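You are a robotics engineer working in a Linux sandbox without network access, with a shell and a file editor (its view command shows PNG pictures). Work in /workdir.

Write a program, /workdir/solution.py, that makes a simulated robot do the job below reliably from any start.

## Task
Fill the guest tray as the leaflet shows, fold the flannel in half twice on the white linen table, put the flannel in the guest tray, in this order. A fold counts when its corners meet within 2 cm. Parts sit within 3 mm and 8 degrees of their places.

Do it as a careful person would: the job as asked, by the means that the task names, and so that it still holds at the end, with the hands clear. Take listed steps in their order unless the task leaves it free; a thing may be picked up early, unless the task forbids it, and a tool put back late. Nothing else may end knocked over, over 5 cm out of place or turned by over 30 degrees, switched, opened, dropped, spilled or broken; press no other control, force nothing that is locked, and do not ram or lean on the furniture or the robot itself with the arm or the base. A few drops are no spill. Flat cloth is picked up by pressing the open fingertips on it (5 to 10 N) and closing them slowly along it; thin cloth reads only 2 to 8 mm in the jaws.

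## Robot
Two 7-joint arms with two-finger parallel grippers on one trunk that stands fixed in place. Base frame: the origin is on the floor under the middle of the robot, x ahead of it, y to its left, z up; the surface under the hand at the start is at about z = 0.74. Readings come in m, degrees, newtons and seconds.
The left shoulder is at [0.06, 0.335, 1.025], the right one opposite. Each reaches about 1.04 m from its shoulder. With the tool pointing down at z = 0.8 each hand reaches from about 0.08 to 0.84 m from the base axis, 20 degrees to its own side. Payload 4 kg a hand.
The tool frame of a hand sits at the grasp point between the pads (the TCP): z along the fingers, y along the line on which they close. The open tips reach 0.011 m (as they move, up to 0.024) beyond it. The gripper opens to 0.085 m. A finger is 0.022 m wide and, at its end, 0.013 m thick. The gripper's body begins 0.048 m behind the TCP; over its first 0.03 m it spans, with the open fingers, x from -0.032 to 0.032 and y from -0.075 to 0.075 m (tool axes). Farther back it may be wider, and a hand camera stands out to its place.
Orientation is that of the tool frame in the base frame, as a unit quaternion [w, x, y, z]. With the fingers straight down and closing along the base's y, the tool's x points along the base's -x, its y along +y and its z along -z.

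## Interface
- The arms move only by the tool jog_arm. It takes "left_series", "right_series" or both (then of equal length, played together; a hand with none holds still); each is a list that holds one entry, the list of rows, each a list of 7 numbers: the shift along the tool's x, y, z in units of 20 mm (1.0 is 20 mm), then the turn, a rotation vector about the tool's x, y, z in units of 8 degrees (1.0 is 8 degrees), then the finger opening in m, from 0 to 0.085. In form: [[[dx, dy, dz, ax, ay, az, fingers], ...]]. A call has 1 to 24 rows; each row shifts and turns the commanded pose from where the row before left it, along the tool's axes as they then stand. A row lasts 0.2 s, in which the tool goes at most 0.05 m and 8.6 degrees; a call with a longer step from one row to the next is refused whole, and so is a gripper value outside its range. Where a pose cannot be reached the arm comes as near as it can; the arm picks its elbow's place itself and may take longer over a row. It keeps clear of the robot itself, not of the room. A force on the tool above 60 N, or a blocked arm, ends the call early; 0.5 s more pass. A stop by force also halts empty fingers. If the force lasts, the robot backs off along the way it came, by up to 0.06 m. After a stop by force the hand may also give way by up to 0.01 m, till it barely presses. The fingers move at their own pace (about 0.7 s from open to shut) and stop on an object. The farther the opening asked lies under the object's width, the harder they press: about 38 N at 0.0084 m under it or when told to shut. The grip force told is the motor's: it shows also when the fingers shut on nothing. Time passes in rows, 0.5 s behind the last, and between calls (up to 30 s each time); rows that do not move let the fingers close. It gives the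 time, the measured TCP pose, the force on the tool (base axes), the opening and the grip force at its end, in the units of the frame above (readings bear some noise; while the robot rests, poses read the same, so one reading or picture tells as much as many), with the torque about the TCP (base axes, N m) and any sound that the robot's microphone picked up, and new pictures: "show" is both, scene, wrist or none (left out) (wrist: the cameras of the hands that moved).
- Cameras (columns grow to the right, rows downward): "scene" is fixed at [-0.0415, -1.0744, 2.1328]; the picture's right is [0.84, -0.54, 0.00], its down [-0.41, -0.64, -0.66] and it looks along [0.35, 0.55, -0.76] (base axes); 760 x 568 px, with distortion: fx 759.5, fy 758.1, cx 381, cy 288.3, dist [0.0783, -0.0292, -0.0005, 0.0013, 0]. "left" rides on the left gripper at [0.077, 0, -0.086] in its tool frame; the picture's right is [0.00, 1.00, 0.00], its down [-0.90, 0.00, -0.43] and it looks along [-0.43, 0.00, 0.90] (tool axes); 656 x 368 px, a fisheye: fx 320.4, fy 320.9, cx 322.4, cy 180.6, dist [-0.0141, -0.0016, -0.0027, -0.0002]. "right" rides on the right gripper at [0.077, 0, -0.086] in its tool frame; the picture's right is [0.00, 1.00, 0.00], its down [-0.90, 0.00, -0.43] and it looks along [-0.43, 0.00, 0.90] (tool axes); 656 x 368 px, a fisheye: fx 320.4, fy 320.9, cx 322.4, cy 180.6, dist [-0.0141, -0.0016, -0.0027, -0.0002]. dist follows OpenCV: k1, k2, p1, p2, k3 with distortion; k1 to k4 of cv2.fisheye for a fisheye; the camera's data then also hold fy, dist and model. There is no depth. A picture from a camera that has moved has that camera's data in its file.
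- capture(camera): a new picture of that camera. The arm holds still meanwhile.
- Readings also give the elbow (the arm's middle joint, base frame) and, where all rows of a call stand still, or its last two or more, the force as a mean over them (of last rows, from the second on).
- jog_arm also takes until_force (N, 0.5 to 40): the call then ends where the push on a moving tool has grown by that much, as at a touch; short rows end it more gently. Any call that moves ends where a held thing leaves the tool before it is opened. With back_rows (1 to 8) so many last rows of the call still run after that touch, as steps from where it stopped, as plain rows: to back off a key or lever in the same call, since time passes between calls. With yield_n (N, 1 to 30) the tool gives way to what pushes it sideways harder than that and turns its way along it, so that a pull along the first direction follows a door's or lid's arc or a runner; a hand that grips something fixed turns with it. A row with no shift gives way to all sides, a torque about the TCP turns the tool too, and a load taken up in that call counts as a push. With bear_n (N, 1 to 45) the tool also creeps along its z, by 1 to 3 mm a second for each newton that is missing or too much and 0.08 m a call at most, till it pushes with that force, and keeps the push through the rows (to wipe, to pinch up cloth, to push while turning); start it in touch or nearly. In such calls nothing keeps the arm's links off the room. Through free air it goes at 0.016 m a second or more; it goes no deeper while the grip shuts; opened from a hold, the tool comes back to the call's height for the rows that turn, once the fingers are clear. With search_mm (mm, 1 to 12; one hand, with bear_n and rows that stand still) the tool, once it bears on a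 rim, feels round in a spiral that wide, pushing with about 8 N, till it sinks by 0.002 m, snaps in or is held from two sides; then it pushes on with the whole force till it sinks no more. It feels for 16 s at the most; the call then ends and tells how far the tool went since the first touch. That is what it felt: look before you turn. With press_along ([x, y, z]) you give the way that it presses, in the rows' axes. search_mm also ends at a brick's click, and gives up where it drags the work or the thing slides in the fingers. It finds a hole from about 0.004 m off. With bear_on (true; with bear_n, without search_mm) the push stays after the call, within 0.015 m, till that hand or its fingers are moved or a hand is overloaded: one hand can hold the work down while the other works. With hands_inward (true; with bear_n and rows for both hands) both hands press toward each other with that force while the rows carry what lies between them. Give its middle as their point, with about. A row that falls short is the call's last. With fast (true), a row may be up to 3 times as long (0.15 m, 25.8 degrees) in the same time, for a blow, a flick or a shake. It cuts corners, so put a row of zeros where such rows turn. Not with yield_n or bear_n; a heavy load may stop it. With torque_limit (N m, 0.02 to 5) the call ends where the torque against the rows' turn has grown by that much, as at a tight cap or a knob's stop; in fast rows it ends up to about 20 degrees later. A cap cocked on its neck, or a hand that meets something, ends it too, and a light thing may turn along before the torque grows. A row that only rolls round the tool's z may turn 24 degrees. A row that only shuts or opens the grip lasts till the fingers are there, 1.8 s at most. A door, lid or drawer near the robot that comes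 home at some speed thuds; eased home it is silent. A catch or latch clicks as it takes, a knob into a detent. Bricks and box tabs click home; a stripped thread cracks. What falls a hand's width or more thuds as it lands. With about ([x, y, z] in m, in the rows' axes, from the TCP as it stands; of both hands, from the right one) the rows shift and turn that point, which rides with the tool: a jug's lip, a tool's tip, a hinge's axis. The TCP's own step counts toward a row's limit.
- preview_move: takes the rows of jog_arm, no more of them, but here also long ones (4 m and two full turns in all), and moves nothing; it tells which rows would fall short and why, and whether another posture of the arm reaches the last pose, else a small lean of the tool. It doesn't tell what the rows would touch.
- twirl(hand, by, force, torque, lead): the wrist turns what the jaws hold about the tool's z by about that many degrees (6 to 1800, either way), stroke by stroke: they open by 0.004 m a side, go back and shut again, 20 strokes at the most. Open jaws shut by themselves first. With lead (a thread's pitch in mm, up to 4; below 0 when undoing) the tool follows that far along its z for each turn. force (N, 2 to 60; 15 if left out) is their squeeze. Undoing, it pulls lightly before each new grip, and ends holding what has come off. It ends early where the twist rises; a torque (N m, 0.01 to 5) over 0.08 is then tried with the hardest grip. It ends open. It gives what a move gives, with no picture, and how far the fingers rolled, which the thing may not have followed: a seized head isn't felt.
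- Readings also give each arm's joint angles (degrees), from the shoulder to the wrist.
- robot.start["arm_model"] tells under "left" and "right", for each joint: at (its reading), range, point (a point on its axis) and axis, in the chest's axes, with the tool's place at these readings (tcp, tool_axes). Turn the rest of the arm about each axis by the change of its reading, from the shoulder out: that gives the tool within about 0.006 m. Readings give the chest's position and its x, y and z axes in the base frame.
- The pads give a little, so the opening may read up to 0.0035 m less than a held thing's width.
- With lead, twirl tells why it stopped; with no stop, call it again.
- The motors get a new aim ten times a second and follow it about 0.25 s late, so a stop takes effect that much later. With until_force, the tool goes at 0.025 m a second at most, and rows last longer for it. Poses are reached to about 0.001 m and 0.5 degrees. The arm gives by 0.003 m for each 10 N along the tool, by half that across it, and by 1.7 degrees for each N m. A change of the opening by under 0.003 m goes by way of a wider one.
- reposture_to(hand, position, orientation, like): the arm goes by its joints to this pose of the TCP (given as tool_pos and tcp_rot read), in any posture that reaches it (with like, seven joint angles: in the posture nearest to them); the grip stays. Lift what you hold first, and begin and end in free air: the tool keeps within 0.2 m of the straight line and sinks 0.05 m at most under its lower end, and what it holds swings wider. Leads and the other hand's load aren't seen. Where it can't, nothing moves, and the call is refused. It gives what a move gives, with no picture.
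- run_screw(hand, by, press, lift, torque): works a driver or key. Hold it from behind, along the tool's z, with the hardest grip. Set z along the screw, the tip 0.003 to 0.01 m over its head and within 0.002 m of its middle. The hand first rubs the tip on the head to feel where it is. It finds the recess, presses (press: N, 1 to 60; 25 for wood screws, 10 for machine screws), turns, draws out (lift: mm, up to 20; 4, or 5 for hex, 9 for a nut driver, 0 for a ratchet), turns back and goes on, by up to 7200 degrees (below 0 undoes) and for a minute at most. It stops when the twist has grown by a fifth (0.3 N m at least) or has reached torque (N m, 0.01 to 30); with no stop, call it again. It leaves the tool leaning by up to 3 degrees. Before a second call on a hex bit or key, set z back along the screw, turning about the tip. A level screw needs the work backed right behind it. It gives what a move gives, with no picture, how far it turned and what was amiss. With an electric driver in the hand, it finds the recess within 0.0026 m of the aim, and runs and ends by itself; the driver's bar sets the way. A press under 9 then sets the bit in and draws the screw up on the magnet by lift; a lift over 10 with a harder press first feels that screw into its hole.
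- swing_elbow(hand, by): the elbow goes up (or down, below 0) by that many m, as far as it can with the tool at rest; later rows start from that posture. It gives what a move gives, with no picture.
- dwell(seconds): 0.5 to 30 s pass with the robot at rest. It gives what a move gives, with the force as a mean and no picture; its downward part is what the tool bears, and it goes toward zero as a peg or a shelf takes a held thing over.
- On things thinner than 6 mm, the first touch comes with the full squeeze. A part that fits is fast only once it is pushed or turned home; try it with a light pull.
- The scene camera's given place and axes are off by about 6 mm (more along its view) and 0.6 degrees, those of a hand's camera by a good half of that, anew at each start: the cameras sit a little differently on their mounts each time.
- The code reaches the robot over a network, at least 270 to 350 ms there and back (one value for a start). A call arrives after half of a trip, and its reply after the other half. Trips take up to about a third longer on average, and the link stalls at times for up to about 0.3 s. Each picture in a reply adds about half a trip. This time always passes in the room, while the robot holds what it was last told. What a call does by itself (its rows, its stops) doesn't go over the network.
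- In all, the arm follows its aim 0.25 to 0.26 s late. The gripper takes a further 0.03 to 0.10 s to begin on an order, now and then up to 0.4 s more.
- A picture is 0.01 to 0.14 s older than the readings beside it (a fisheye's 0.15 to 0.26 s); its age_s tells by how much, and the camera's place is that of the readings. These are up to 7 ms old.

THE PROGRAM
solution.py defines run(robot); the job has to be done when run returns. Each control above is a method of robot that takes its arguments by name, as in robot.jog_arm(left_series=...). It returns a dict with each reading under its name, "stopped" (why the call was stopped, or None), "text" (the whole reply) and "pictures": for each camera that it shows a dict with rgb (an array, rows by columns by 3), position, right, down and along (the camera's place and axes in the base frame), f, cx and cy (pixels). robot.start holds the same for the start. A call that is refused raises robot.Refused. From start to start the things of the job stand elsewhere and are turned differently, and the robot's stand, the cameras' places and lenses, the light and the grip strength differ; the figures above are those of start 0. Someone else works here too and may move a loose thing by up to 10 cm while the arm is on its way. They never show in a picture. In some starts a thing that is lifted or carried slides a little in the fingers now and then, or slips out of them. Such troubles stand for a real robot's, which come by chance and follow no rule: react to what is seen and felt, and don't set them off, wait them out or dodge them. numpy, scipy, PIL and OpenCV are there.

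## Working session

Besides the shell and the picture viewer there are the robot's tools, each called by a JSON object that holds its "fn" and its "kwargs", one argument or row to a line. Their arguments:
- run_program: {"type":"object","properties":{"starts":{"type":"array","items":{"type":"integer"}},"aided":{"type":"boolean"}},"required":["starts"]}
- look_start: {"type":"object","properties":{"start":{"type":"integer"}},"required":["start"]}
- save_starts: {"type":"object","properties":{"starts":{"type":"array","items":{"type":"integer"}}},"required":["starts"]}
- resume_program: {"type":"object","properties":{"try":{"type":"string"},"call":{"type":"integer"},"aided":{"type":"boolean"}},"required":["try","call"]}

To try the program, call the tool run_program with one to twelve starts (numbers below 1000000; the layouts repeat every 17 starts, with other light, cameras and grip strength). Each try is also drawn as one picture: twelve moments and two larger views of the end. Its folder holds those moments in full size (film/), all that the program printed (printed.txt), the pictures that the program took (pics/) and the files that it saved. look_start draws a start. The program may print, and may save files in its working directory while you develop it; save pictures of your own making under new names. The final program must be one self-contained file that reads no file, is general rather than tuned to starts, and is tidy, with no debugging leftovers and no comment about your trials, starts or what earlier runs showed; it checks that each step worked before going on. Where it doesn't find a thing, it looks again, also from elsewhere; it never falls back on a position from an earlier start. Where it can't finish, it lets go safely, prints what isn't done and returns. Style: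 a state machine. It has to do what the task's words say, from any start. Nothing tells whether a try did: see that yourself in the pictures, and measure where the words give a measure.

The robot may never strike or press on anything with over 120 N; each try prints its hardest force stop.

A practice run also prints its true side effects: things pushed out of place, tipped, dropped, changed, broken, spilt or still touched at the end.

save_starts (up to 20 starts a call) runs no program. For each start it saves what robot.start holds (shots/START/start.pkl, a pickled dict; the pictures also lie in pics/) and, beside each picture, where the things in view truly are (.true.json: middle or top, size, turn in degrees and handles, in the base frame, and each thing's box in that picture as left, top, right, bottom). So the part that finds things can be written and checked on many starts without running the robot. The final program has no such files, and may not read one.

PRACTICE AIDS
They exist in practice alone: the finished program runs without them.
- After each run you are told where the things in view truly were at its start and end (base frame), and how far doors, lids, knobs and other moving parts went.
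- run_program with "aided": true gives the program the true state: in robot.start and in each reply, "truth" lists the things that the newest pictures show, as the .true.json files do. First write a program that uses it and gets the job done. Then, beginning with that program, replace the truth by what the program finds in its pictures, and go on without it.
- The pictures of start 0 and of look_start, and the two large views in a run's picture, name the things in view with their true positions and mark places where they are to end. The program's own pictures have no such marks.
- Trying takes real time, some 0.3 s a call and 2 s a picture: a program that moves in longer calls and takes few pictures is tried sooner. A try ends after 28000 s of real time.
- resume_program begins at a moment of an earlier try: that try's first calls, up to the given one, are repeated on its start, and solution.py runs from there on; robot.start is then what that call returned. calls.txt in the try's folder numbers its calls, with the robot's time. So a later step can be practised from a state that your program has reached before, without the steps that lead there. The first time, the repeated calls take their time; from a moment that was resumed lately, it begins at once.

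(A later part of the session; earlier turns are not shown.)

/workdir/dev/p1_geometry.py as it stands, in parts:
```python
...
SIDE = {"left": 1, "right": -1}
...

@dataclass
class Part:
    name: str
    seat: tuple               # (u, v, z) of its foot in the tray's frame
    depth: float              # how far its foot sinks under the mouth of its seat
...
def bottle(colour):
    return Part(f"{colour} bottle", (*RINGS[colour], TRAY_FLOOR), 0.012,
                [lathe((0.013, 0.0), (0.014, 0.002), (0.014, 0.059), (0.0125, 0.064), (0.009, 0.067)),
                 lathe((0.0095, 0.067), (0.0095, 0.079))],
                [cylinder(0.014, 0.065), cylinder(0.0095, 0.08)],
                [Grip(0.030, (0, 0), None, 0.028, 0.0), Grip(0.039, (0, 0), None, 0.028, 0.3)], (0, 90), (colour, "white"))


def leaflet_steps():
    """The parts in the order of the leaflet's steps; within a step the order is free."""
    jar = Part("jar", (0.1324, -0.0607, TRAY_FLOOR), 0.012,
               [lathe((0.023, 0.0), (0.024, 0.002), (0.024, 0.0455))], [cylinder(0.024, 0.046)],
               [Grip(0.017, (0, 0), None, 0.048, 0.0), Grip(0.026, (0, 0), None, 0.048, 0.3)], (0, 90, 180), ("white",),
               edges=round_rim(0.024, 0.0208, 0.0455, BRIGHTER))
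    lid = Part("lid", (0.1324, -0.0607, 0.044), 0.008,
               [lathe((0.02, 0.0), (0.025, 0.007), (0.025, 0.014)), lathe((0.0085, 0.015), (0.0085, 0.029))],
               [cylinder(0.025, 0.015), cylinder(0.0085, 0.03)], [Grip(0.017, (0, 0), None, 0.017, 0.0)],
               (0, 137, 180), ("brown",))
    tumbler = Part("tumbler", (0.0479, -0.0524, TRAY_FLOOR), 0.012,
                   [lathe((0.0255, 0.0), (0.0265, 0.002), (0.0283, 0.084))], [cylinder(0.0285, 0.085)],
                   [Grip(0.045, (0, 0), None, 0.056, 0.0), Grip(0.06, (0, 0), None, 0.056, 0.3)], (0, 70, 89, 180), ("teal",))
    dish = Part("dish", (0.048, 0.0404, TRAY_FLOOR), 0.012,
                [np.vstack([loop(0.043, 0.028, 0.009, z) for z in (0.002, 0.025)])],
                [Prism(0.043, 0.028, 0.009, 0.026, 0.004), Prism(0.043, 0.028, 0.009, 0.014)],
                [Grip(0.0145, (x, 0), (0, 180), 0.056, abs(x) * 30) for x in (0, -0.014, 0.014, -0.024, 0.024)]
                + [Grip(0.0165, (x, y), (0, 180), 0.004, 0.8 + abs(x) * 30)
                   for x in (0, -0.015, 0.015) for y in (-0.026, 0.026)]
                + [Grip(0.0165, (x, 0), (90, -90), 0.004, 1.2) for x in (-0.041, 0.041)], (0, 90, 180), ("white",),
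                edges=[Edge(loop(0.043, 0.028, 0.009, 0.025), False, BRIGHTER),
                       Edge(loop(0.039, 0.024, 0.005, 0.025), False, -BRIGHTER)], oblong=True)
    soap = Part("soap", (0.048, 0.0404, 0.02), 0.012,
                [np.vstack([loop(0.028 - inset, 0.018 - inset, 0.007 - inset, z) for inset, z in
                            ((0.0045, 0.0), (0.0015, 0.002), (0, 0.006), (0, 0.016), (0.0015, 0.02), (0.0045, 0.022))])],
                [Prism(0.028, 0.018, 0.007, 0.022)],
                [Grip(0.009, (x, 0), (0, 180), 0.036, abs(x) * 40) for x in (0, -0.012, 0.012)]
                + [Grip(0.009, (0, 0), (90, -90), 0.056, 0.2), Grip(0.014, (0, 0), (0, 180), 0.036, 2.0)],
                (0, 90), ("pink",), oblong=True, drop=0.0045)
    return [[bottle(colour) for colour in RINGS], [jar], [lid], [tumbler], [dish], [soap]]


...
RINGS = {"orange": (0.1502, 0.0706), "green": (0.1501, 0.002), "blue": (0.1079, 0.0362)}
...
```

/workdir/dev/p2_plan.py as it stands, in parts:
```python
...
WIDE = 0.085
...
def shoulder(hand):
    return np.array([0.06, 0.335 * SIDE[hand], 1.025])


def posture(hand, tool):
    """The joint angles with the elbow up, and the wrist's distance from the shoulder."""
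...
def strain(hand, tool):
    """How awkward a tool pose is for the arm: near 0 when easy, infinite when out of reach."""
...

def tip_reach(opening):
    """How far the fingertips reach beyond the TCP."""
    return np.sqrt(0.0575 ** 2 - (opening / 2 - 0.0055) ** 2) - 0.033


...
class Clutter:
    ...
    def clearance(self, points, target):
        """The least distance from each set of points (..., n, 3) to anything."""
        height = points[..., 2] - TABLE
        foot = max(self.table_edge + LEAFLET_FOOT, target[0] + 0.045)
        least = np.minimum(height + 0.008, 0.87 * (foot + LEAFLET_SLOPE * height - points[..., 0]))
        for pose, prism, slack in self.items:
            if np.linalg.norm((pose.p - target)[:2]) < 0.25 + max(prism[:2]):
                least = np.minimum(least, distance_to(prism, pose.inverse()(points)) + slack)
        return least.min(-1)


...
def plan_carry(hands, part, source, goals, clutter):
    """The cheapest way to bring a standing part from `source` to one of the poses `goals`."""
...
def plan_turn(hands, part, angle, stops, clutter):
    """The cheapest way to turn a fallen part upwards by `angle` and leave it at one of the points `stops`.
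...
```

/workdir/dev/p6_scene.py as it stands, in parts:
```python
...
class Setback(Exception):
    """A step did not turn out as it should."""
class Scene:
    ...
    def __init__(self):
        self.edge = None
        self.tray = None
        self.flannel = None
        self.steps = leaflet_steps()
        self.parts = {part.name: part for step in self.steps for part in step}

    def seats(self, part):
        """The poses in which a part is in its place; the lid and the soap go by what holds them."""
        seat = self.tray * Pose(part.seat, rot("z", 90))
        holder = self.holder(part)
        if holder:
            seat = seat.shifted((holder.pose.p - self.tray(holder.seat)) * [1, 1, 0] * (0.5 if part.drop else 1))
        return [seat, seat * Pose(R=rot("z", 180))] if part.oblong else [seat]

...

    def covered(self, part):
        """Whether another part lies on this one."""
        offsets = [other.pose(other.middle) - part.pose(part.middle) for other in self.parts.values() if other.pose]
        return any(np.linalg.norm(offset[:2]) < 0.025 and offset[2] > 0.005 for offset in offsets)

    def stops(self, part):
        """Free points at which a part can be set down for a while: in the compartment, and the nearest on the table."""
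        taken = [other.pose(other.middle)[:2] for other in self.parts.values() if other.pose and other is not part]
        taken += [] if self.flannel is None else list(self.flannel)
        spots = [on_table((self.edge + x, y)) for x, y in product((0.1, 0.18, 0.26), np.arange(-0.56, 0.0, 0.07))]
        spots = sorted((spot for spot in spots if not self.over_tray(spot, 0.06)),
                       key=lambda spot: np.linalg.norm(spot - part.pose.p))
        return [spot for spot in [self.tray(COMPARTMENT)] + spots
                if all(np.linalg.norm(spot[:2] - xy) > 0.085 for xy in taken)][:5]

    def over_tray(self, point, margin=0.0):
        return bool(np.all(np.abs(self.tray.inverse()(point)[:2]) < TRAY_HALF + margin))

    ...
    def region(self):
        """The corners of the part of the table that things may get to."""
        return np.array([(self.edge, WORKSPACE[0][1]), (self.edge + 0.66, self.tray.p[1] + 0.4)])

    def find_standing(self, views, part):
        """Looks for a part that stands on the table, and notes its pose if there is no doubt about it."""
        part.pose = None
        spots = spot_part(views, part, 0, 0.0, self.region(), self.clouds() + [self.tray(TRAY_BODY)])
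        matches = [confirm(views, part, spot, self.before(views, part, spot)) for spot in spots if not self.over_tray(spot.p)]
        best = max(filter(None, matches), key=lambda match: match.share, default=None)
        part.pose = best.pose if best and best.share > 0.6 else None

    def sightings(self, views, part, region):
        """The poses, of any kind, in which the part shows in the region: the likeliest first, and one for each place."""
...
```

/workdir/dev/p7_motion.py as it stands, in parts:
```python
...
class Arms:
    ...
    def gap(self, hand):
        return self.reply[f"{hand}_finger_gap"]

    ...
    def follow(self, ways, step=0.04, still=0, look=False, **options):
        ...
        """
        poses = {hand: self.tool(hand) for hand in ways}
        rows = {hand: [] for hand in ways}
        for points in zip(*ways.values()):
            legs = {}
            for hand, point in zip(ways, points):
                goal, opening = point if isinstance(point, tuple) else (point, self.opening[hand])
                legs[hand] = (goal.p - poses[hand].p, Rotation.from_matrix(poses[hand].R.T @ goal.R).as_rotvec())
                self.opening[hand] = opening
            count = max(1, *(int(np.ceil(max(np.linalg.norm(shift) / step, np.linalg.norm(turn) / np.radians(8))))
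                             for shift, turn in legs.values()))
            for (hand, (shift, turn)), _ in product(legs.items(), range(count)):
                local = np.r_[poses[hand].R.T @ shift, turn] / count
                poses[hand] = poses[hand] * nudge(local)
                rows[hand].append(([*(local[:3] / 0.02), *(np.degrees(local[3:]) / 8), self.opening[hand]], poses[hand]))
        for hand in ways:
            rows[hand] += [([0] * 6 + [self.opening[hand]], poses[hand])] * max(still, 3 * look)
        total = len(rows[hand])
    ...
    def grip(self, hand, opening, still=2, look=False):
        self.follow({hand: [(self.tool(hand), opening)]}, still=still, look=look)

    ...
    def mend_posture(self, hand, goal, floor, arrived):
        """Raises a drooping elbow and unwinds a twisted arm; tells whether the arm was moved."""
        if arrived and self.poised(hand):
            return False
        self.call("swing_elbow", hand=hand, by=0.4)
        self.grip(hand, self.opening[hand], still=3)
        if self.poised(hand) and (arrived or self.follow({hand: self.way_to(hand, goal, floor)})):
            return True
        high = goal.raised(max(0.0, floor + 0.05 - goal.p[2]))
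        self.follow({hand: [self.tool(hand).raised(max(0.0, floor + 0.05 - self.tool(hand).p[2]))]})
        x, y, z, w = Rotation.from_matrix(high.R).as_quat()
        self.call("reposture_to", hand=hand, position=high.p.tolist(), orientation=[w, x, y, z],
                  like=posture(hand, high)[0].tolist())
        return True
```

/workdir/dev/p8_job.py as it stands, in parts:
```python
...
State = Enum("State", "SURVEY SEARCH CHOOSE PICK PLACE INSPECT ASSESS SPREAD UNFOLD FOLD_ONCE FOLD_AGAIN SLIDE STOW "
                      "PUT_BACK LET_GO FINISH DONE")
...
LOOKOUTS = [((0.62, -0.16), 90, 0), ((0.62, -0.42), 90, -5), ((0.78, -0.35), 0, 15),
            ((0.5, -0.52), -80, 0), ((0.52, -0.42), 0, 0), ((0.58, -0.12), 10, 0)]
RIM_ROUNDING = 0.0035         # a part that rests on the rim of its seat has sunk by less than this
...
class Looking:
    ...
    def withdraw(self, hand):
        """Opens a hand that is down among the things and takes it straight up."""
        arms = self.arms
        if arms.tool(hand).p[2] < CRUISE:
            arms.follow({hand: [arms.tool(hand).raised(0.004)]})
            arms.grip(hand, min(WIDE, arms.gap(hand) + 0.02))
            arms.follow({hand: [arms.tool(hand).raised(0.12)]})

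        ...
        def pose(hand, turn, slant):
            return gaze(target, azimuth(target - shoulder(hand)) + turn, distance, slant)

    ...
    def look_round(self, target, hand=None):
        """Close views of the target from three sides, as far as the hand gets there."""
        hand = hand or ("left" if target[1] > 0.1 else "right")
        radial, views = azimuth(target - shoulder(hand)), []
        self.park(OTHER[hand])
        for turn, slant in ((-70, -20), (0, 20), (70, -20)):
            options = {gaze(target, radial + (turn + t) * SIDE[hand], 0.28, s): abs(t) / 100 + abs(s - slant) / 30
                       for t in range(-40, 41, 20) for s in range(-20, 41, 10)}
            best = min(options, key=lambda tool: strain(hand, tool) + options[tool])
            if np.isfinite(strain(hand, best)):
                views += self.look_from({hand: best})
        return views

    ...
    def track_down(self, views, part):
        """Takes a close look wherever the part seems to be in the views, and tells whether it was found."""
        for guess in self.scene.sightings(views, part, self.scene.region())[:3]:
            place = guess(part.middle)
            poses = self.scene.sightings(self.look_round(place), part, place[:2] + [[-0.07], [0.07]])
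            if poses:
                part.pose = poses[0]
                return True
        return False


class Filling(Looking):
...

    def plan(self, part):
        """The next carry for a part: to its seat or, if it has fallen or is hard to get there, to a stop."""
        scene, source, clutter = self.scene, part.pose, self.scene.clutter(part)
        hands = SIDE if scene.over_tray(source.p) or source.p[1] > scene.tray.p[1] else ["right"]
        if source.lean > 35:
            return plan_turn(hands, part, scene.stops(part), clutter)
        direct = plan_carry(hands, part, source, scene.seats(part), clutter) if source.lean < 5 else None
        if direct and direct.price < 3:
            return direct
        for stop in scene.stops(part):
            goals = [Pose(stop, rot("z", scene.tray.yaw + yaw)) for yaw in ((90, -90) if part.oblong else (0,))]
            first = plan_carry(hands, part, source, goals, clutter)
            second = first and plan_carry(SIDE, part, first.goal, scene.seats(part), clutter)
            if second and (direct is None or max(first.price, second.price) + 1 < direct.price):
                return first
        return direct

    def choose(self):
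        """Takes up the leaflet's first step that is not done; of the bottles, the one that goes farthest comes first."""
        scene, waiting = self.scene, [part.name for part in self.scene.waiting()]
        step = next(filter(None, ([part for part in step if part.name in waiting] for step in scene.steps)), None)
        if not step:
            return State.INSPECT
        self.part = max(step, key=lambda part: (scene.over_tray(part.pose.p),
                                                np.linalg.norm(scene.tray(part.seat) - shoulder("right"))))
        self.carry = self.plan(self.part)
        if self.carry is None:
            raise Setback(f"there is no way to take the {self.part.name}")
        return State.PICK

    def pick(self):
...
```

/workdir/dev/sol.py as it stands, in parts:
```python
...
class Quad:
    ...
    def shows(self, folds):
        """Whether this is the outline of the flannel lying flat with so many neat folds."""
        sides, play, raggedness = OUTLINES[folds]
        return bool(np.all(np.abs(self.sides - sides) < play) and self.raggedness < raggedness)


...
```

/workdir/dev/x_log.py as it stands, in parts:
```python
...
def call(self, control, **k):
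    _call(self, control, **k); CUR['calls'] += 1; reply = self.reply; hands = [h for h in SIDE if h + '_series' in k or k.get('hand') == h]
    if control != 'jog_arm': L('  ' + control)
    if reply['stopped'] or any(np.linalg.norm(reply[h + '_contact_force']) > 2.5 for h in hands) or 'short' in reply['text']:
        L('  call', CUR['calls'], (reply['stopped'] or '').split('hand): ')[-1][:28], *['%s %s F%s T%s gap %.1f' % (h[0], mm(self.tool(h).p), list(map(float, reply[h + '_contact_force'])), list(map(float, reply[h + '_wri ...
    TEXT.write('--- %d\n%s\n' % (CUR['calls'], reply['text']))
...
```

```bash
cd /workdir && cp -r dev old/dev_2315 && cat > tmp/ed57.py <<'EOF'
import re
def edit(path, pairs):
    s = open(path).read()
    for a, b in pairs:
        assert s.count(a) == 1, (path, a, s.count(a))
        s = s.replace(a, b)
    return path, s
out = []
out.append(edit("dev/p1_geometry.py", [
 ("@dataclass\nclass Part:\n    name: str\n", "@dataclass(eq=False)\nclass Part:\n    name: str\n    step: int                 # its number in the leaflet\n"),
 ('Part(f"{colour} bottle", (', 'Part(f"{colour} bottle", 1, ('),
 ('def leaflet_steps():\n    """The parts in the order of the leaflet\'s steps; within a step the order is free."""', 'def leaflet_parts():\n    """The parts that the leaflet shows."""'),
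 ('Part("jar", (', 'Part("jar", 2, ('),
 ('Part("lid", (', 'Part("lid", 3, ('),
 ('Part("tumbler", (', 'Part("tumbler", 4, ('),
 ('Part("dish", (', 'Part("dish", 5, ('),
 ('Part("soap", (', 'Part("soap", 6, ('),
 ('return [[bottle(colour) for colour in RINGS], [jar], [lid], [tumbler], [dish], [soap]]', 'return [*map(bottle, RINGS), jar, lid, tumbler, dish, soap]'),
]))
out.append(edit("dev/p2_plan.py", [
 ('def tip_reach(opening):', '''def cramp(hand, tool):
    """A further price for poses in which the arm is drawn in or its wrist is nearly straight."""
    q, span = posture(hand, tool)
    return max(0.0, (0.45 - span) / 0.05) ** 2 + min(4.0, max(0.0, (30 - q[5]) / 20) ** 2)


def tip_reach(opening):'''),
 ("target[0] + 0.045", "target[0] + 0.055"),
]))
out.append(edit("dev/p7_motion.py", [
 ("self.opening[hand] = opening\n", "self.opening[hand] = min(WIDE, opening)\n"),
 ('''        self.call("reposture_to", hand=hand, position=high.p.tolist(), orientation=[w, x, y, z],
                  like=posture(hand, high)[0].tolist())
''', '''        try:
            self.call("reposture_to", hand=hand, position=high.p.tolist(), orientation=[w, x, y, z],
                      like=posture(hand, high)[0].tolist())
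        except Setback:
            if not arrived:
                raise
'''),
]))
out.append(edit("dev/p6_scene.py", [
 ('''        self.steps = leaflet_steps()
        self.parts = {part.name: part for step in self.steps for part in step}
''', '''        self.parts = {part.name: part for part in leaflet_parts()}
'''),
 ("product((0.1, 0.18, 0.26),", "product((0.16, 0.24, 0.32),"),
 ('''    def covered(self, part):''', '''    def next_part(self):
        """The part to take next: one that has fallen over, else the leaflet's next; of the bottles, the one that goes farthest."""
        def rank(part):
            return (part.pose.lean < 7, part.step, not self.over_tray(part.pose.p),
                    -np.linalg.norm(self.tray(part.seat) - shoulder("right")))

        return min(self.waiting(), key=rank, default=None)

    def neighbours(self, part):
        """The parts that may be in the hand's way to a part, the nearest first."""
        distances = {other: np.linalg.norm(other.pose(other.middle) - part.pose(part.middle))
                     for other in self.parts.values() if other is not part and not self.covered(other)}
        return [other for other in sorted(distances, key=distances.get) if distances[other] < 0.08]

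    def covered(self, part):'''),
]))
out.append(edit("dev/p8_job.py", [
 ("arms.grip(hand, min(WIDE, arms.gap(hand) + 0.02))", "arms.grip(hand, arms.gap(hand) + 0.02)"),
 ("key=lambda tool: strain(hand, tool) + options[tool])", "key=lambda tool: strain(hand, tool) + cramp(hand, tool) + options[tool])"),
 ("((0.52, -0.42), 0, 0), ((0.58, -0.12), 10, 0)]", "((0.52, -0.42), 0, -15), ((0.58, -0.12), 10, -5)]"),
 ('''        """Takes a close look wherever the part seems to be in the views, and tells whether it was found."""
        for guess in self.scene.sightings(views, part, self.scene.region())[:3]:
            place = guess(part.middle)
            poses = self.scene.sightings(self.look_round(place), part, place[:2] + [[-0.07], [0.07]])
            if poses:
                part.pose = poses[0]
                return True
        return False
''', '''        """Takes a close look wherever the part seems to be in the views and at its seat; tells whether it was found."""
        guesses = self.scene.sightings(views, part, self.scene.region())[:3] + self.scene.seats(part)[:1]
        return any(self.examine(part, guess(part.middle)) for guess in guesses)

    def examine(self, part, place):
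        """Looks for the part close to a place, in any pose, and tells whether it is there."""
        poses = self.scene.sightings(self.look_round(place), part, place[:2] + [[-0.07], [0.07]])
        part.pose = poses[0] if poses else None
        return bool(poses)
'''),
 ('''    def plan(self, part):
        """The next carry for a part: to its seat or, if it has fallen or is hard to get there, to a stop."""''',
  '''    def plan(self, part, aside=False):
        """The next carry for a part: to its seat, or to a stop if it has fallen, is hard to get there or is to go aside."""'''),
 ('''            return plan_turn(hands, part, scene.stops(part), clutter)
        direct = plan_carry(hands, part, source, scene.seats(part), clutter) if source.lean < 5 else None
''', '''            return (plan_turn(hands, part, source.lean if source.lean < 110 else 90, scene.stops(part), clutter)
                    or plan_turn(hands, part, 0, scene.stops(part), clutter))
        direct = None if aside or source.lean > 5 else plan_carry(hands, part, source, scene.seats(part), clutter)
'''),
 ('''            second = first and plan_carry(SIDE, part, first.goal, scene.seats(part), clutter)
            if second and (direct is None or max(first.price, second.price) + 1 < direct.price):
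                return first
''', '''            second = first and direct and plan_carry(SIDE, part, first.goal, scene.seats(part), clutter)
            if first and not direct or second and max(first.price, second.price) + 1 < direct.price:
                return first
'''),
 ('''        """Takes up the leaflet's first step that is not done; of the bottles, the one that goes farthest comes first."""
        scene, waiting = self.scene, [part.name for part in self.scene.waiting()]
        step = next(filter(None, ([part for part in step if part.name in waiting] for step in scene.steps)), None)
        if not step:
            return State.INSPECT
        self.part = max(step, key=lambda part: (scene.over_tray(part.pose.p),
                                                np.linalg.norm(scene.tray(part.seat) - shoulder("right"))))
        self.carry = self.plan(self.part)
        if self.carry is None:
            raise Setback(f"there is no way to take the {self.part.name}")
        return State.PICK
''', '''        """Plans a carry for the next part or, if the hand can't get at it, for one that is in the way."""
        part = self.scene.next_part()
        if part is None:
            return State.INSPECT
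        for self.part in [part] + self.scene.neighbours(part):
            self.carry = self.plan(self.part, aside=self.part is not part)
            if self.carry:
                return State.PICK
        raise Setback(f"there is no way to take the {part.name}")
'''),
 ('''        part.pose = None
        return State.SEARCH

    def lower''', '''        return State.CHOOSE if self.examine(part, goal(part.middle)) else State.SEARCH

    def lower'''),
]))
for p, s in out:
    open(p, "w").write(s)
EOF
python3 tmp/ed57.py && sh dev/build.sh && cat tmp/t56.py && cat dev/x_log.py dev/x_drop.py dev/x_cloth.py dev/x_try.py
```

```text
import sys; sys.path.insert(0,'dev'); sys.path.insert(0,'tmp')
from t44 import *
P49=pickle.load(open('tmp/poses49.pkl','rb')); NW=pickle.load(open('tmp/noway.pkl','rb'))
def one(i):
    if isinstance(i,tuple):
        R=Rec('054',i[0]); S=R.scene(i[1]); part=S.parts[i[2]]; i=i[0]
    else:
        R,S,vs,part,t=setup(i); part.pose=Pose(*P49[i])
    if part.pose.lean<5: return None
    S.parts={k:p for k,p in S.parts.items() if p.pose}; target=part
    F=Filling.__new__(Filling); F.scene=S; t0=time.process_time(); txt='%2d %-6s %s%s'%(i,part.name[:6],(part.pose(part.middle)*100).round().astype(int),'T' if S.over_tray(part.pose.p) else ' ')
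    for k in range(5):
        if target.pose.lean<5: break
        try: F.choose()
        except Setback: txt+=' NO WAY'; break
        c,part=F.carry,F.part
        txt+=' |%s%s %.1f l%.0f w%.0f t%.0f>%.0f r%.0f'%('' if part is target else part.name+' ',c.hand[0],c.price,part.pose.lean,c.width*1e3,*(np.degrees(np.arcsin(T.R[2,0])) for T in (c.pick,c.place)),np.degrees(np.arcsin(c.pick.R[2,1])))
        part.pose=c.goal if not 5<c.goal.lean<60 else part.resting(c.goal.p,np.eye(3),part.foot(c.goal)-TABLE)
    return txt+' %.0fs'%(time.process_time()-t0)
if __name__=='__main__':
    for o in Pool(2).map(one,list(range(len(cases)))+NW):
        if o: print(o)


# ---- development logging (not part of the final program) ----
import pickle, sys, time, traceback
LOG = open('log.txt', 'w'); REC = []; CUR = {}
def L(*a):
    print('%6.1f' % CUR['job'].arms.reply['t'], *a, file=LOG, flush=True)
def ps(P): return None if P is None else (P.p, P.R)
def mm(v): return '[' + ' '.join('%.1f' % (x * 1e3) for x in v) + ']'
def dg(R): return '[' + ' '.join('%.1f' % x for x in np.degrees(Rotation.from_matrix(R).as_rotvec())) + ']'
_view = Arms.view
def view(self, hand):
    v = _view(self, hand); j = CUR['job']; v.n = len(REC)
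    REC.append(dict(hand=hand, pic={k: x for k, x in self.reply['pictures'][hand].items()}, p=v.tool.p, R=v.tool.R, gap=v.opening, t=self.reply['t'],
                    tag=sys._getframe(1).f_code.co_name + '<' + sys._getframe(2).f_code.co_name, state=CUR.get('state'), part=j.part and j.part.name, hold=ps(j.hold), tray=ps(j.scene.tray),
                    poses={n: ps(p.pose) for n, p in j.scene.parts.items()}, truth=self.reply.get('truth'), flannel=j.scene.flannel, folds=j.folds, call=CUR['calls']))
    L('view', v.n, hand, 'call', CUR['calls']); return v
Arms.view = view
_call = Arms.call
def call(self, control, **k):
    _call(self, control, **k); CUR['calls'] += 1; reply = self.reply; hands = [h for h in SIDE if h + '_series' in k or k.get('hand') == h]
    if control != 'jog_arm': L('  ' + control)
    if reply['stopped'] or any(np.linalg.norm(reply[h + '_contact_force']) > 2.5 for h in hands) or 'short' in reply['text']:
        L('  call', CUR['calls'], (reply['stopped'] or '').split('hand): ')[-1][:28], *['%s %s F%s T%s gap %.1f' % (h[0], mm(self.tool(h).p), list(map(float, reply[h + '_contact_force'])), list(map(float, reply[h + '_wrist_torque'])), self.gap(h) * 1e3) for h in hands])
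    TEXT.write('--- %d\n%s\n' % (CUR['calls'], reply['text']))
TEXT = open('texts.txt', 'w'); Arms.call = call
_fit = fit
def fit(views, edges, pose, play, *a, **k):
    m = _fit(views, edges, pose, play, *a, **k); who = sys._getframe(1).f_code.co_name
    if who == 'confirm': who = sys._getframe(2).f_code.co_name
    if who not in ('sightings', 'find_standing', '<listcomp>'):
        fr = k.get('frame') or Pose(pose.p)
        d = fr.inverse() * m.pose * pose.inverse() * fr
        name = 'tray' if edges is TRAY_EDGES else next((n for n, p in CUR['job'].scene.parts.items() if p.edges[1:] and p.edges[1] is edges[-1] or p.edges is edges), '?')
        L('  fit', who, name, [getattr(v, 'n', None) for v in views], 'share %.2f n %d' % (m.share, m.count), 'd', mm(d.p), dg(d.R))
    return m
def traced(name):
    f = getattr(Job, name)
    def g(self, *a):
        CUR['state'] = name; L(name.upper(), 'call', CUR['calls'])
        try: r = f(self, *a)
        except Setback as e:
            L('SETBACK', e); raise
        if name == 'assess':
            q = self.quad; L('  quad', self.folds, mm(q.centre), mm(q.sides), 'yaw %.1f blunt 0 ragged %.1f area %.2f' % (q.yaw, q.raggedness * 1e3, cv2.contourArea(self.scene.flannel.astype(np.float32)) / FLANNEL ** 2), r.name)
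        if name == 'assess' and self.folds == 2:
            inside = self.scene.over_tray(on_table(q.centre)); REC[-1]['target'] = on_table(q.centre, .012 + .006 * inside); REC[-1]['state'] = 'tray' if inside else r.name.lower()
        if name == 'choose' and r is State.PICK:
            c = self.carry; L('  plan', self.part.name, c.hand, 'price %.1f tilt %.0f' % (c.price, 180 - c.pick.lean), '>%.0f' % (180 - c.place.lean), 'w %.3f lean %.0f>%.0f' % (c.width, self.part.pose.lean, c.goal.lean), 'facing %.0f>%.0f' % (facing_of(c.pick), facing_of(c.place)), 'from', mm(self.part.pose.p), 'to', mm(c.goal.p))
        return r
    setattr(Job, name, g)
for s in State:
    if hasattr(Job, s.name.lower()): traced(s.name.lower())
_sightings = Scene.sightings
def sightings(self, views, part, region):
    t0 = time.process_time(); r = _sightings(self, views, part, region)
    L('  sightings', part.name, [v.n for v in views], '%.0fs' % (time.process_time() - t0), *['%s lean %.0f' % (mm(p(part.middle)), p.lean) for p in r[:3]]); return r
Scene.sightings = sightings
_rub = Job.rub
def rub(self, hand, *a, **k):
    try: _rub(self, hand, *a, **k)
    finally: L('  pinch', hand, 'gap %.1f' % (self.arms.gap(hand) * 1e3), 'tip', mm(self.arms.tool(hand)((0, 0, .024))))
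Job.rub = rub
def run(robot):
    j = CUR['job'] = Job(robot); CUR['calls'] = 0
    try: globals().get('dev_run', Job.run)(j)
    except Exception as e:
        traceback.print_exc(file=LOG); LOG.flush(); print('EXC', repr(e)[:150])
    finally:
        for r in REC: r['pic']['rgb'] = cv2.imencode('.png', np.asarray(r['pic']['rgb']))[1]
        pickle.dump(dict(views=REC, cams={h: (c.mount, c.white) for h, c in j.arms.cameras.items()}, tray=ps(j.scene.tray), edge=j.scene.edge), open('rec.pkl', 'wb'))
NAMES={'green bottle':'small lotion bottle','blue bottle':'small conditioner bottle','orange bottle':'small shampoo bottle','jar':'cotton pad jar','lid':'jar lid','tumbler':'rinsing tumbler','dish':'guest soap dish','soap':'guest soap'}
def dev_run(job):
    arms = job.arms
    rng = np.random.default_rng(int(abs(arms.reply['left_tool_pos'][0] * 1e5 + arms.reply['right_tool_pos'][1] * 1e6)) + int(time.time()))
    names = list(job.scene.parts); w = np.array([2, 2, 2, 1, 1, 2.5, 1, 1.]); order = list(rng.choice(names, 5, replace=False, p=w / w.sum()))
    drops, slides = set(order[:3]), set(order[3:]); off = [rng.random() < .35]
    L('INJECT drops', drops, 'slides', slides, 'soap off', off)
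    place, pick, set_down, tool_for = job.place, job.pick, job.set_down, job.tool_for
    def my_pick():
        part = job.part; d = 0
        if part.name in slides and part.pose.lean < 1:
            d = rng.uniform(.3, 1) * {'jar': .018, 'lid': .007, 'dish': .006, 'soap': .006}.get(part.name, .027)
        job.tool_for = lambda pose: tool_for(pose).raised(d)
        try: r = pick()
        finally: job.tool_for = tool_for
        if d and r is State.PLACE: slides.discard(part.name); L('INJECT slide', part.name, '%.1f' % (d * 1e3))
        return r
    def my_place():
        part, carry = job.part, job.carry; hand = carry.hand
        if part.name not in drops: return place()
        drops.discard(part.name)
        a, b = arms.tool(hand), aloft(carry.place, part, carry.goal); u = rng.random()
        share = 0.0 if u < .55 else rng.uniform(.2, 1)
        way = sweep(hand, a, b); g = way[min(len(way) - 1, int(share * len(way)))]
        g = Pose(a.p + share * (b.p - a.p), a.R if share == 0 else g.R)
        tip = rng.uniform(-40, 25) * (rng.random() < .75) * (2 if part.name in ('lid', 'dish', 'soap') else 1)
        g = Pose(g.p, g.R @ rot('y', tip)); g = g if np.isfinite(strain(hand, g)) else Pose(g.p, g.R @ rot('y', -tip))
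        arms.follow({hand: [g]}); arms.grip(hand, min(WIDE, carry.width + .025), still=4)
        L('INJECT drop', part.name, 'share %.2f tip %.0f' % (share, tip))
        raise Setback('dropped')
    def my_set_down(pose, drop=0.0):
        if drop and off[0]:
            off[0] = False; pose = pose * Pose((.005, .001, 0)); L('INJECT soap off')
        set_down(pose, drop)
    job.place, job.pick, job.set_down, job.assess = my_place, my_pick, my_set_down, lambda: State.FINISH
    job.run()
def dev_run(job):
    job.survey(); job.run(State.ASSESS)
def counter():
    n = int(open('/workdir/tmp/variant.txt').read()); open('/workdir/tmp/variant.txt', 'w').write(str(n + 1)); return n
def until(job, state, stop, most=14):
    for _ in range(most):
        if state in (stop, State.DONE): break
        try: state = getattr(job, state.name.lower())()
        except Setback as e: state = job.recover(state, e)
    return state is stop
def side_peek(job, target, facing, tag, slants=(35, 45, 55)):
    opts = [(strain(h, gaze(target, facing + t, .2, s)) + abs(t) / 50 + abs(s - 55) / 30, h, facing + t, s) for h in SIDE for t in (-60, -30, 0, 30, 60) for s in slants]
    _, h, f, s = min(opts); job.park(OTHER[h]); CUR['state'] = tag
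    try: job.look_from({h: gaze(target, f, .2, s)}); REC[-1]['peek'] = target
    except Setback as e: L(tag, e)
def dev_run(job):
    global SHEAR
    SHEAR = (.007, .010, .013)[counter() % 3]; L('variant', SHEAR); job.survey()
    if not until(job, State.ASSESS, State.STOW, 20): return
    REC[-1]['target'] = on_table(job.quad.centre, .012); REC[-1]['state'] = 's%.0f' % (SHEAR * 1e3)
    crease, ends = job.strip_ends(); side_peek(job, on_table(ends + [.03, 0], .006), azimuth(crease - ends), 'side')
    if not until(job, State.STOW, State.INSPECT, 5): return
    job.inspect(); REC[-1]['target'] = job.scene.tray(COMPARTMENT) + [0, 0, .012]; REC[-1]['state'] = 'tray'
    side = np.sign(job.scene.tray.inverse()(on_table(crease))[1])
    side_peek(job, job.scene.tray(COMPARTMENT + [0, side * .06, .006]) + [.03, 0, 0], job.scene.tray.yaw - 90 * side, 'side', (25, 35))
```

```bash
cd /workdir && cat tmp/t44.py | head -40; cat dev/data.py | head -80; time python3 tmp/t56.py
```

```text
import sys; sys.path.insert(0,'dev')
from data import *
import sol
from multiprocessing import Pool
cases=pickle.load(open('tmp/cases.pkl','rb'))
def setup(i):
    s,n,name,t,_=cases[i]; R=Rec('053',s); S=R.scene(n+1); vs=[R.view(n+k) for k in (1,2,3)]
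    tr={t['name']:t for k in range(n+4) for t in (R.v[k]['truth'] or [])}
    for k,p in S.parts.items():
        if k!=name and p.pose is not None and p.pose.p[0]<1.5:
            q=tr[NAMES[k]]
            p.pose=None if q['tilt']>5 else upright(q['centre'],q['yaw'] if p.oblong else 0,q['foot_top_z'][0]-TABLE)
        else: p.pose=None
    return R,S,vs,S.parts[name],t
def one(i):
    R,S,vs,part,t=setup(i); rng=np.random.default_rng(i); place=np.array(t['centre'])+rng.normal(0,.012,3); t0=time.process_time()
    S.sightings(vs,part,np.array([place[:2]-.07,place[:2]+.07])); res=[]
    for sc,P in S.options:
        if all(np.linalg.norm(P.p-r[1].p)>.005 for r in res): res.append((sc,P))
    def err(P):
        c=P(part.cloud); c=P((0,0,max(p.top for p in part.prisms)/2)); return np.linalg.norm(c-t['centre'])*1e3, P.lean-t['tilt']
    txt='%2d %-7s t%3d %.0fs '%(i,part.name[:7],t['tilt'],time.process_time()-t0)+' | '.join('%.2f e%.0f,%.0f'%(r[0],*err(r[1])) for r in res[:2])
    im=overlay(vs[1],part.edges_at(res[0][1]),res[0][1],64,1.25) if res else np.zeros((160,160,3),np.uint8)
    cv2.putText(im,str(i),(2,12),0,.45,(255,0,255),1)
    return txt,im
if __name__=='__main__':
    out=Pool(2).map(one,range(len(cases)))
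    for a,b in zip(out[::2],out[1::2]+[('',0)]): print('%-58s'%a[0],b[0])
    save('a',grid([o[1] for o in out],9))
import sys,glob,pickle,time; sys.path.insert(0,'/workdir/dev')
from cam0 import truth, save, grid
from sol import *
NAMES={'green bottle':'small lotion bottle','blue bottle':'small conditioner bottle','orange bottle':'small shampoo bottle','jar':'cotton pad jar','lid':'jar lid','tumbler':'rinsing tumbler','dish':'guest soap dish','soap':'guest soap'}
def views(i, run='02[12]', cams=None):
    log=pickle.load(open(glob.glob(f'/workdir/runs/{run}_start{i}/views.pkl')[0],'rb'))
    cams=cams or {h:Camera() for h in SIDE}
    return {(e['tag'],e['hand'][0]):View(e['pic'],cams[e['hand']],Pose(e['p'],e['R']),e['gap']) for e in log},cams
def true_tray(i):
    t=truth(i%17)['guest tray']; return upright(t['centre'],t['yaw']+90)
def true_part(i,name):
    t=truth(i%17)[NAMES[name]]; return upright(t['centre'],t['yaw'])
def bright(im): return np.clip(im*min(3,215/np.percentile(im,95)),0,255).astype(np.uint8)
def calibrated(i):
    p,R,cs=pickle.load(open('/workdir/tmp/calib.pkl','rb'))[i]; cams={h:Camera() for h in SIDE}
    for h in cams: cams[h].mount,cams[h].white=cs[h]
    return views(i,cams=cams)[0],cams,Pose(p,R)
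def overlay(v,edges,pose,half=40,zoom=3,centre=None,reach=3,others=()):
    c=v.project(pose(edges[0].points.mean(0)) if centre is None else centre)
    im=cv2.resize(cv2.getRectSubPix(bright(v.rgb),(2*half,2*half),tuple(map(float,c))),None,fx=zoom,fy=zoom,interpolation=cv2.INTER_CUBIC)
    f=edge_points(v,edges,pose,v.silhouette(others,3),reach)
    if f:
        to=lambda q:tuple(np.round((q-c+half)*zoom-.5).astype(int).tolist())
        for q,a,ok in zip(v.project(pose(f[0])),f[2],f[3]):
            cv2.circle(im,to(q),1,(255,0,0),-1)
            if ok: cv2.circle(im,to(a),0,(0,255,0),-1)
    return im
class Rec:
    def __init__(s,run,start):
        s.dir=sorted(glob.glob(f'/workdir/runs/{run}*_start{start}'))[-1]; d=pickle.load(open(s.dir+'/rec.pkl','rb')); s.d=d; s.v=d['views']; s.edge=d['edge']
        s.cams={h:Camera() for h in SIDE}
        for h in SIDE: s.cams[h].mount,s.cams[h].white=d['cams'][h]
    def view(s,n):
        r=s.v[n]; pic=dict(r['pic']); pic['rgb']=cv2.imdecode(pic['rgb'],1)
        return View(pic,s.cams[r['hand']],Pose(r['p'],r['R']),r['gap'])
    def scene(s,n):
        r=s.v[n]; S=Scene(); S.edge=s.edge; S.tray=r['tray'] and Pose(*r['tray'])
        for k,p in r['poses'].items(): S.parts[k].pose=p and Pose(*p)
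        return S
def draw(v,sets,reach=3,text=''):
    im=bright(v.rgb).copy()
    for edges,pose,others in sets:
        f=edge_points(v,edges,pose,v.silhouette(others,3),reach)
        if f:
            for q,a,ok in zip(v.project(pose(f[0])),f[2],f[3]):
                cv2.circle(im,tuple(np.round(q).astype(int).tolist()),1,(0,255,0) if ok and np.linalg.norm(a-q)<1.3 else (255,0,0),-1)
    cv2.putText(im,text,(3,14),0,.5,(255,0,255),1); return im
def recal(R):
    for h in SIDE:
        vs=[R.view(n) for n in range(11) if R.v[n]['hand']==h]
        m=fit(vs,TRAY_EDGES,Pose(*R.v[12]['tray']),TURNING+[0,0,.002,0,0,0],(6,4,3,2,2),calibrate=True)
    return R
 0 green  [ 43 -64  75]  |r 2.6 l90 w28 t28>-60 r-20 2s
 1 blue b [ 77 -20  75]  |r 0.6 l90 w28 t10>10 r0 |r 1.2 l90 w28 t40>-50 r-0 3s
 5 green  [72  7 77]T |r 2.4 l90 w28 t40>-50 r-0 3s
 8 tumble [68  0 78]  |r 1.7 l63 w57 t0>63 r18 0s
11 green  [ 74 -29  75]  |r 0.5 l90 w28 t40>-50 r-0 2s
12 jar    [44  7 78]T |l 0.1 l24 w48 t20>0 r-12 2s
17 green  [ 72 -40  75]  |r 1.6 l90 w28 t30>-60 r-0 2s
21 tumble [ 55 -26  77]  |r 3.0 l89 w57 t-19>69 r20 1s
23 soap   [ 53 -19  76]  |r 1.9 l90 w56 t-40>50 r0 1s
24 blue b [59 -3 77]T |r 0.9 l93 w28 t40>-53 r0 2s
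25 green  [ 56 -42  75]  |r 9.0 l86 w28 t30>-56 r-0 1s
26 orange [ 66 -64  75]  |r 0.3 l90 w28 t0>-0 r0 |r 2.9 l90 w28 t-19>70 r-20 5s
29 green  [51  1 77]T |l 1.1 l83 w28 t-30>53 r0 3s
30 orange [52 -8 75]  |r 0.4 l90 w79 t0>-0 r0 |r 2.3 l90 w28 t-30>60 r0 3s
31 tumble [ 67 -26  77]  |r 1.4 l89 w57 t-37>49 r-20 1s
34 blue b [81 -8 75]  |r 1.0 l90 w28 t30>30 r0 |r 1.1 l90 w28 t-30>60 r0 3s
36 lid    [71 -6 76]  |r 5.0 l131 w50 t40>-50 r0 1s
40 blue b [70 -4 77]T |r 1.2 l80 w79 t10>10 r-10 |r 0.5 l80 w28 t30>-50 r0 6s
42 green  [70  7 77]T |r 0.4 l90 w28 t40>-50 r-0 4s
44 dish   [ 51 -11  75]  |r 3.4 l180 w56 t-30>60 r0 |r 3.7 l90 w56 t40>-50 r-0 1s
45 orange [ 54 -23  76]  |r 3.2 l73 w28 t19>-54 r-19 1s
46 green  [74  1 77]T |l 3.3 l110 w28 t0>-0 r-19 |r 2.0 l110 w28 t46>-58 r-19 2s
49 tumble [ 67 -21  77]  |r 0.3 l89 w57 t30>-59 r-0 1s
51 green  [ 77 -12  75]  |r 3.8 l90 w28 t40>40 r0 |r 0.4 l90 w28 t-40>50 r0 4s
52 orange [72 21 77]T |l 3.4 l90 w79 t40>40 r0 |blue bottle l 0.0 l9 w28 t0>0 r-9 |r 0.4 l90 w28 t40>-50 r-0 3s
53 blue b [ 44 -33  75]  |r 0.9 l90 w79 t-20>-20 r0 |r 0.8 l90 w28 t-40>50 r0 3s
63 tumble [ 84 -31  76]  |r 1.9 l89 w57 t19>19 r20 |r 2.2 l89 w57 t-28>59 r-20 1s
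65 blue b [ 62 -38  75]  |r 0.6 l90 w79 t20>20 r0 |l 0.5 l90 w28 t-30>60 r0 3s
real	0m40.812s
user	1m10.402s
sys	0m3.538s
```

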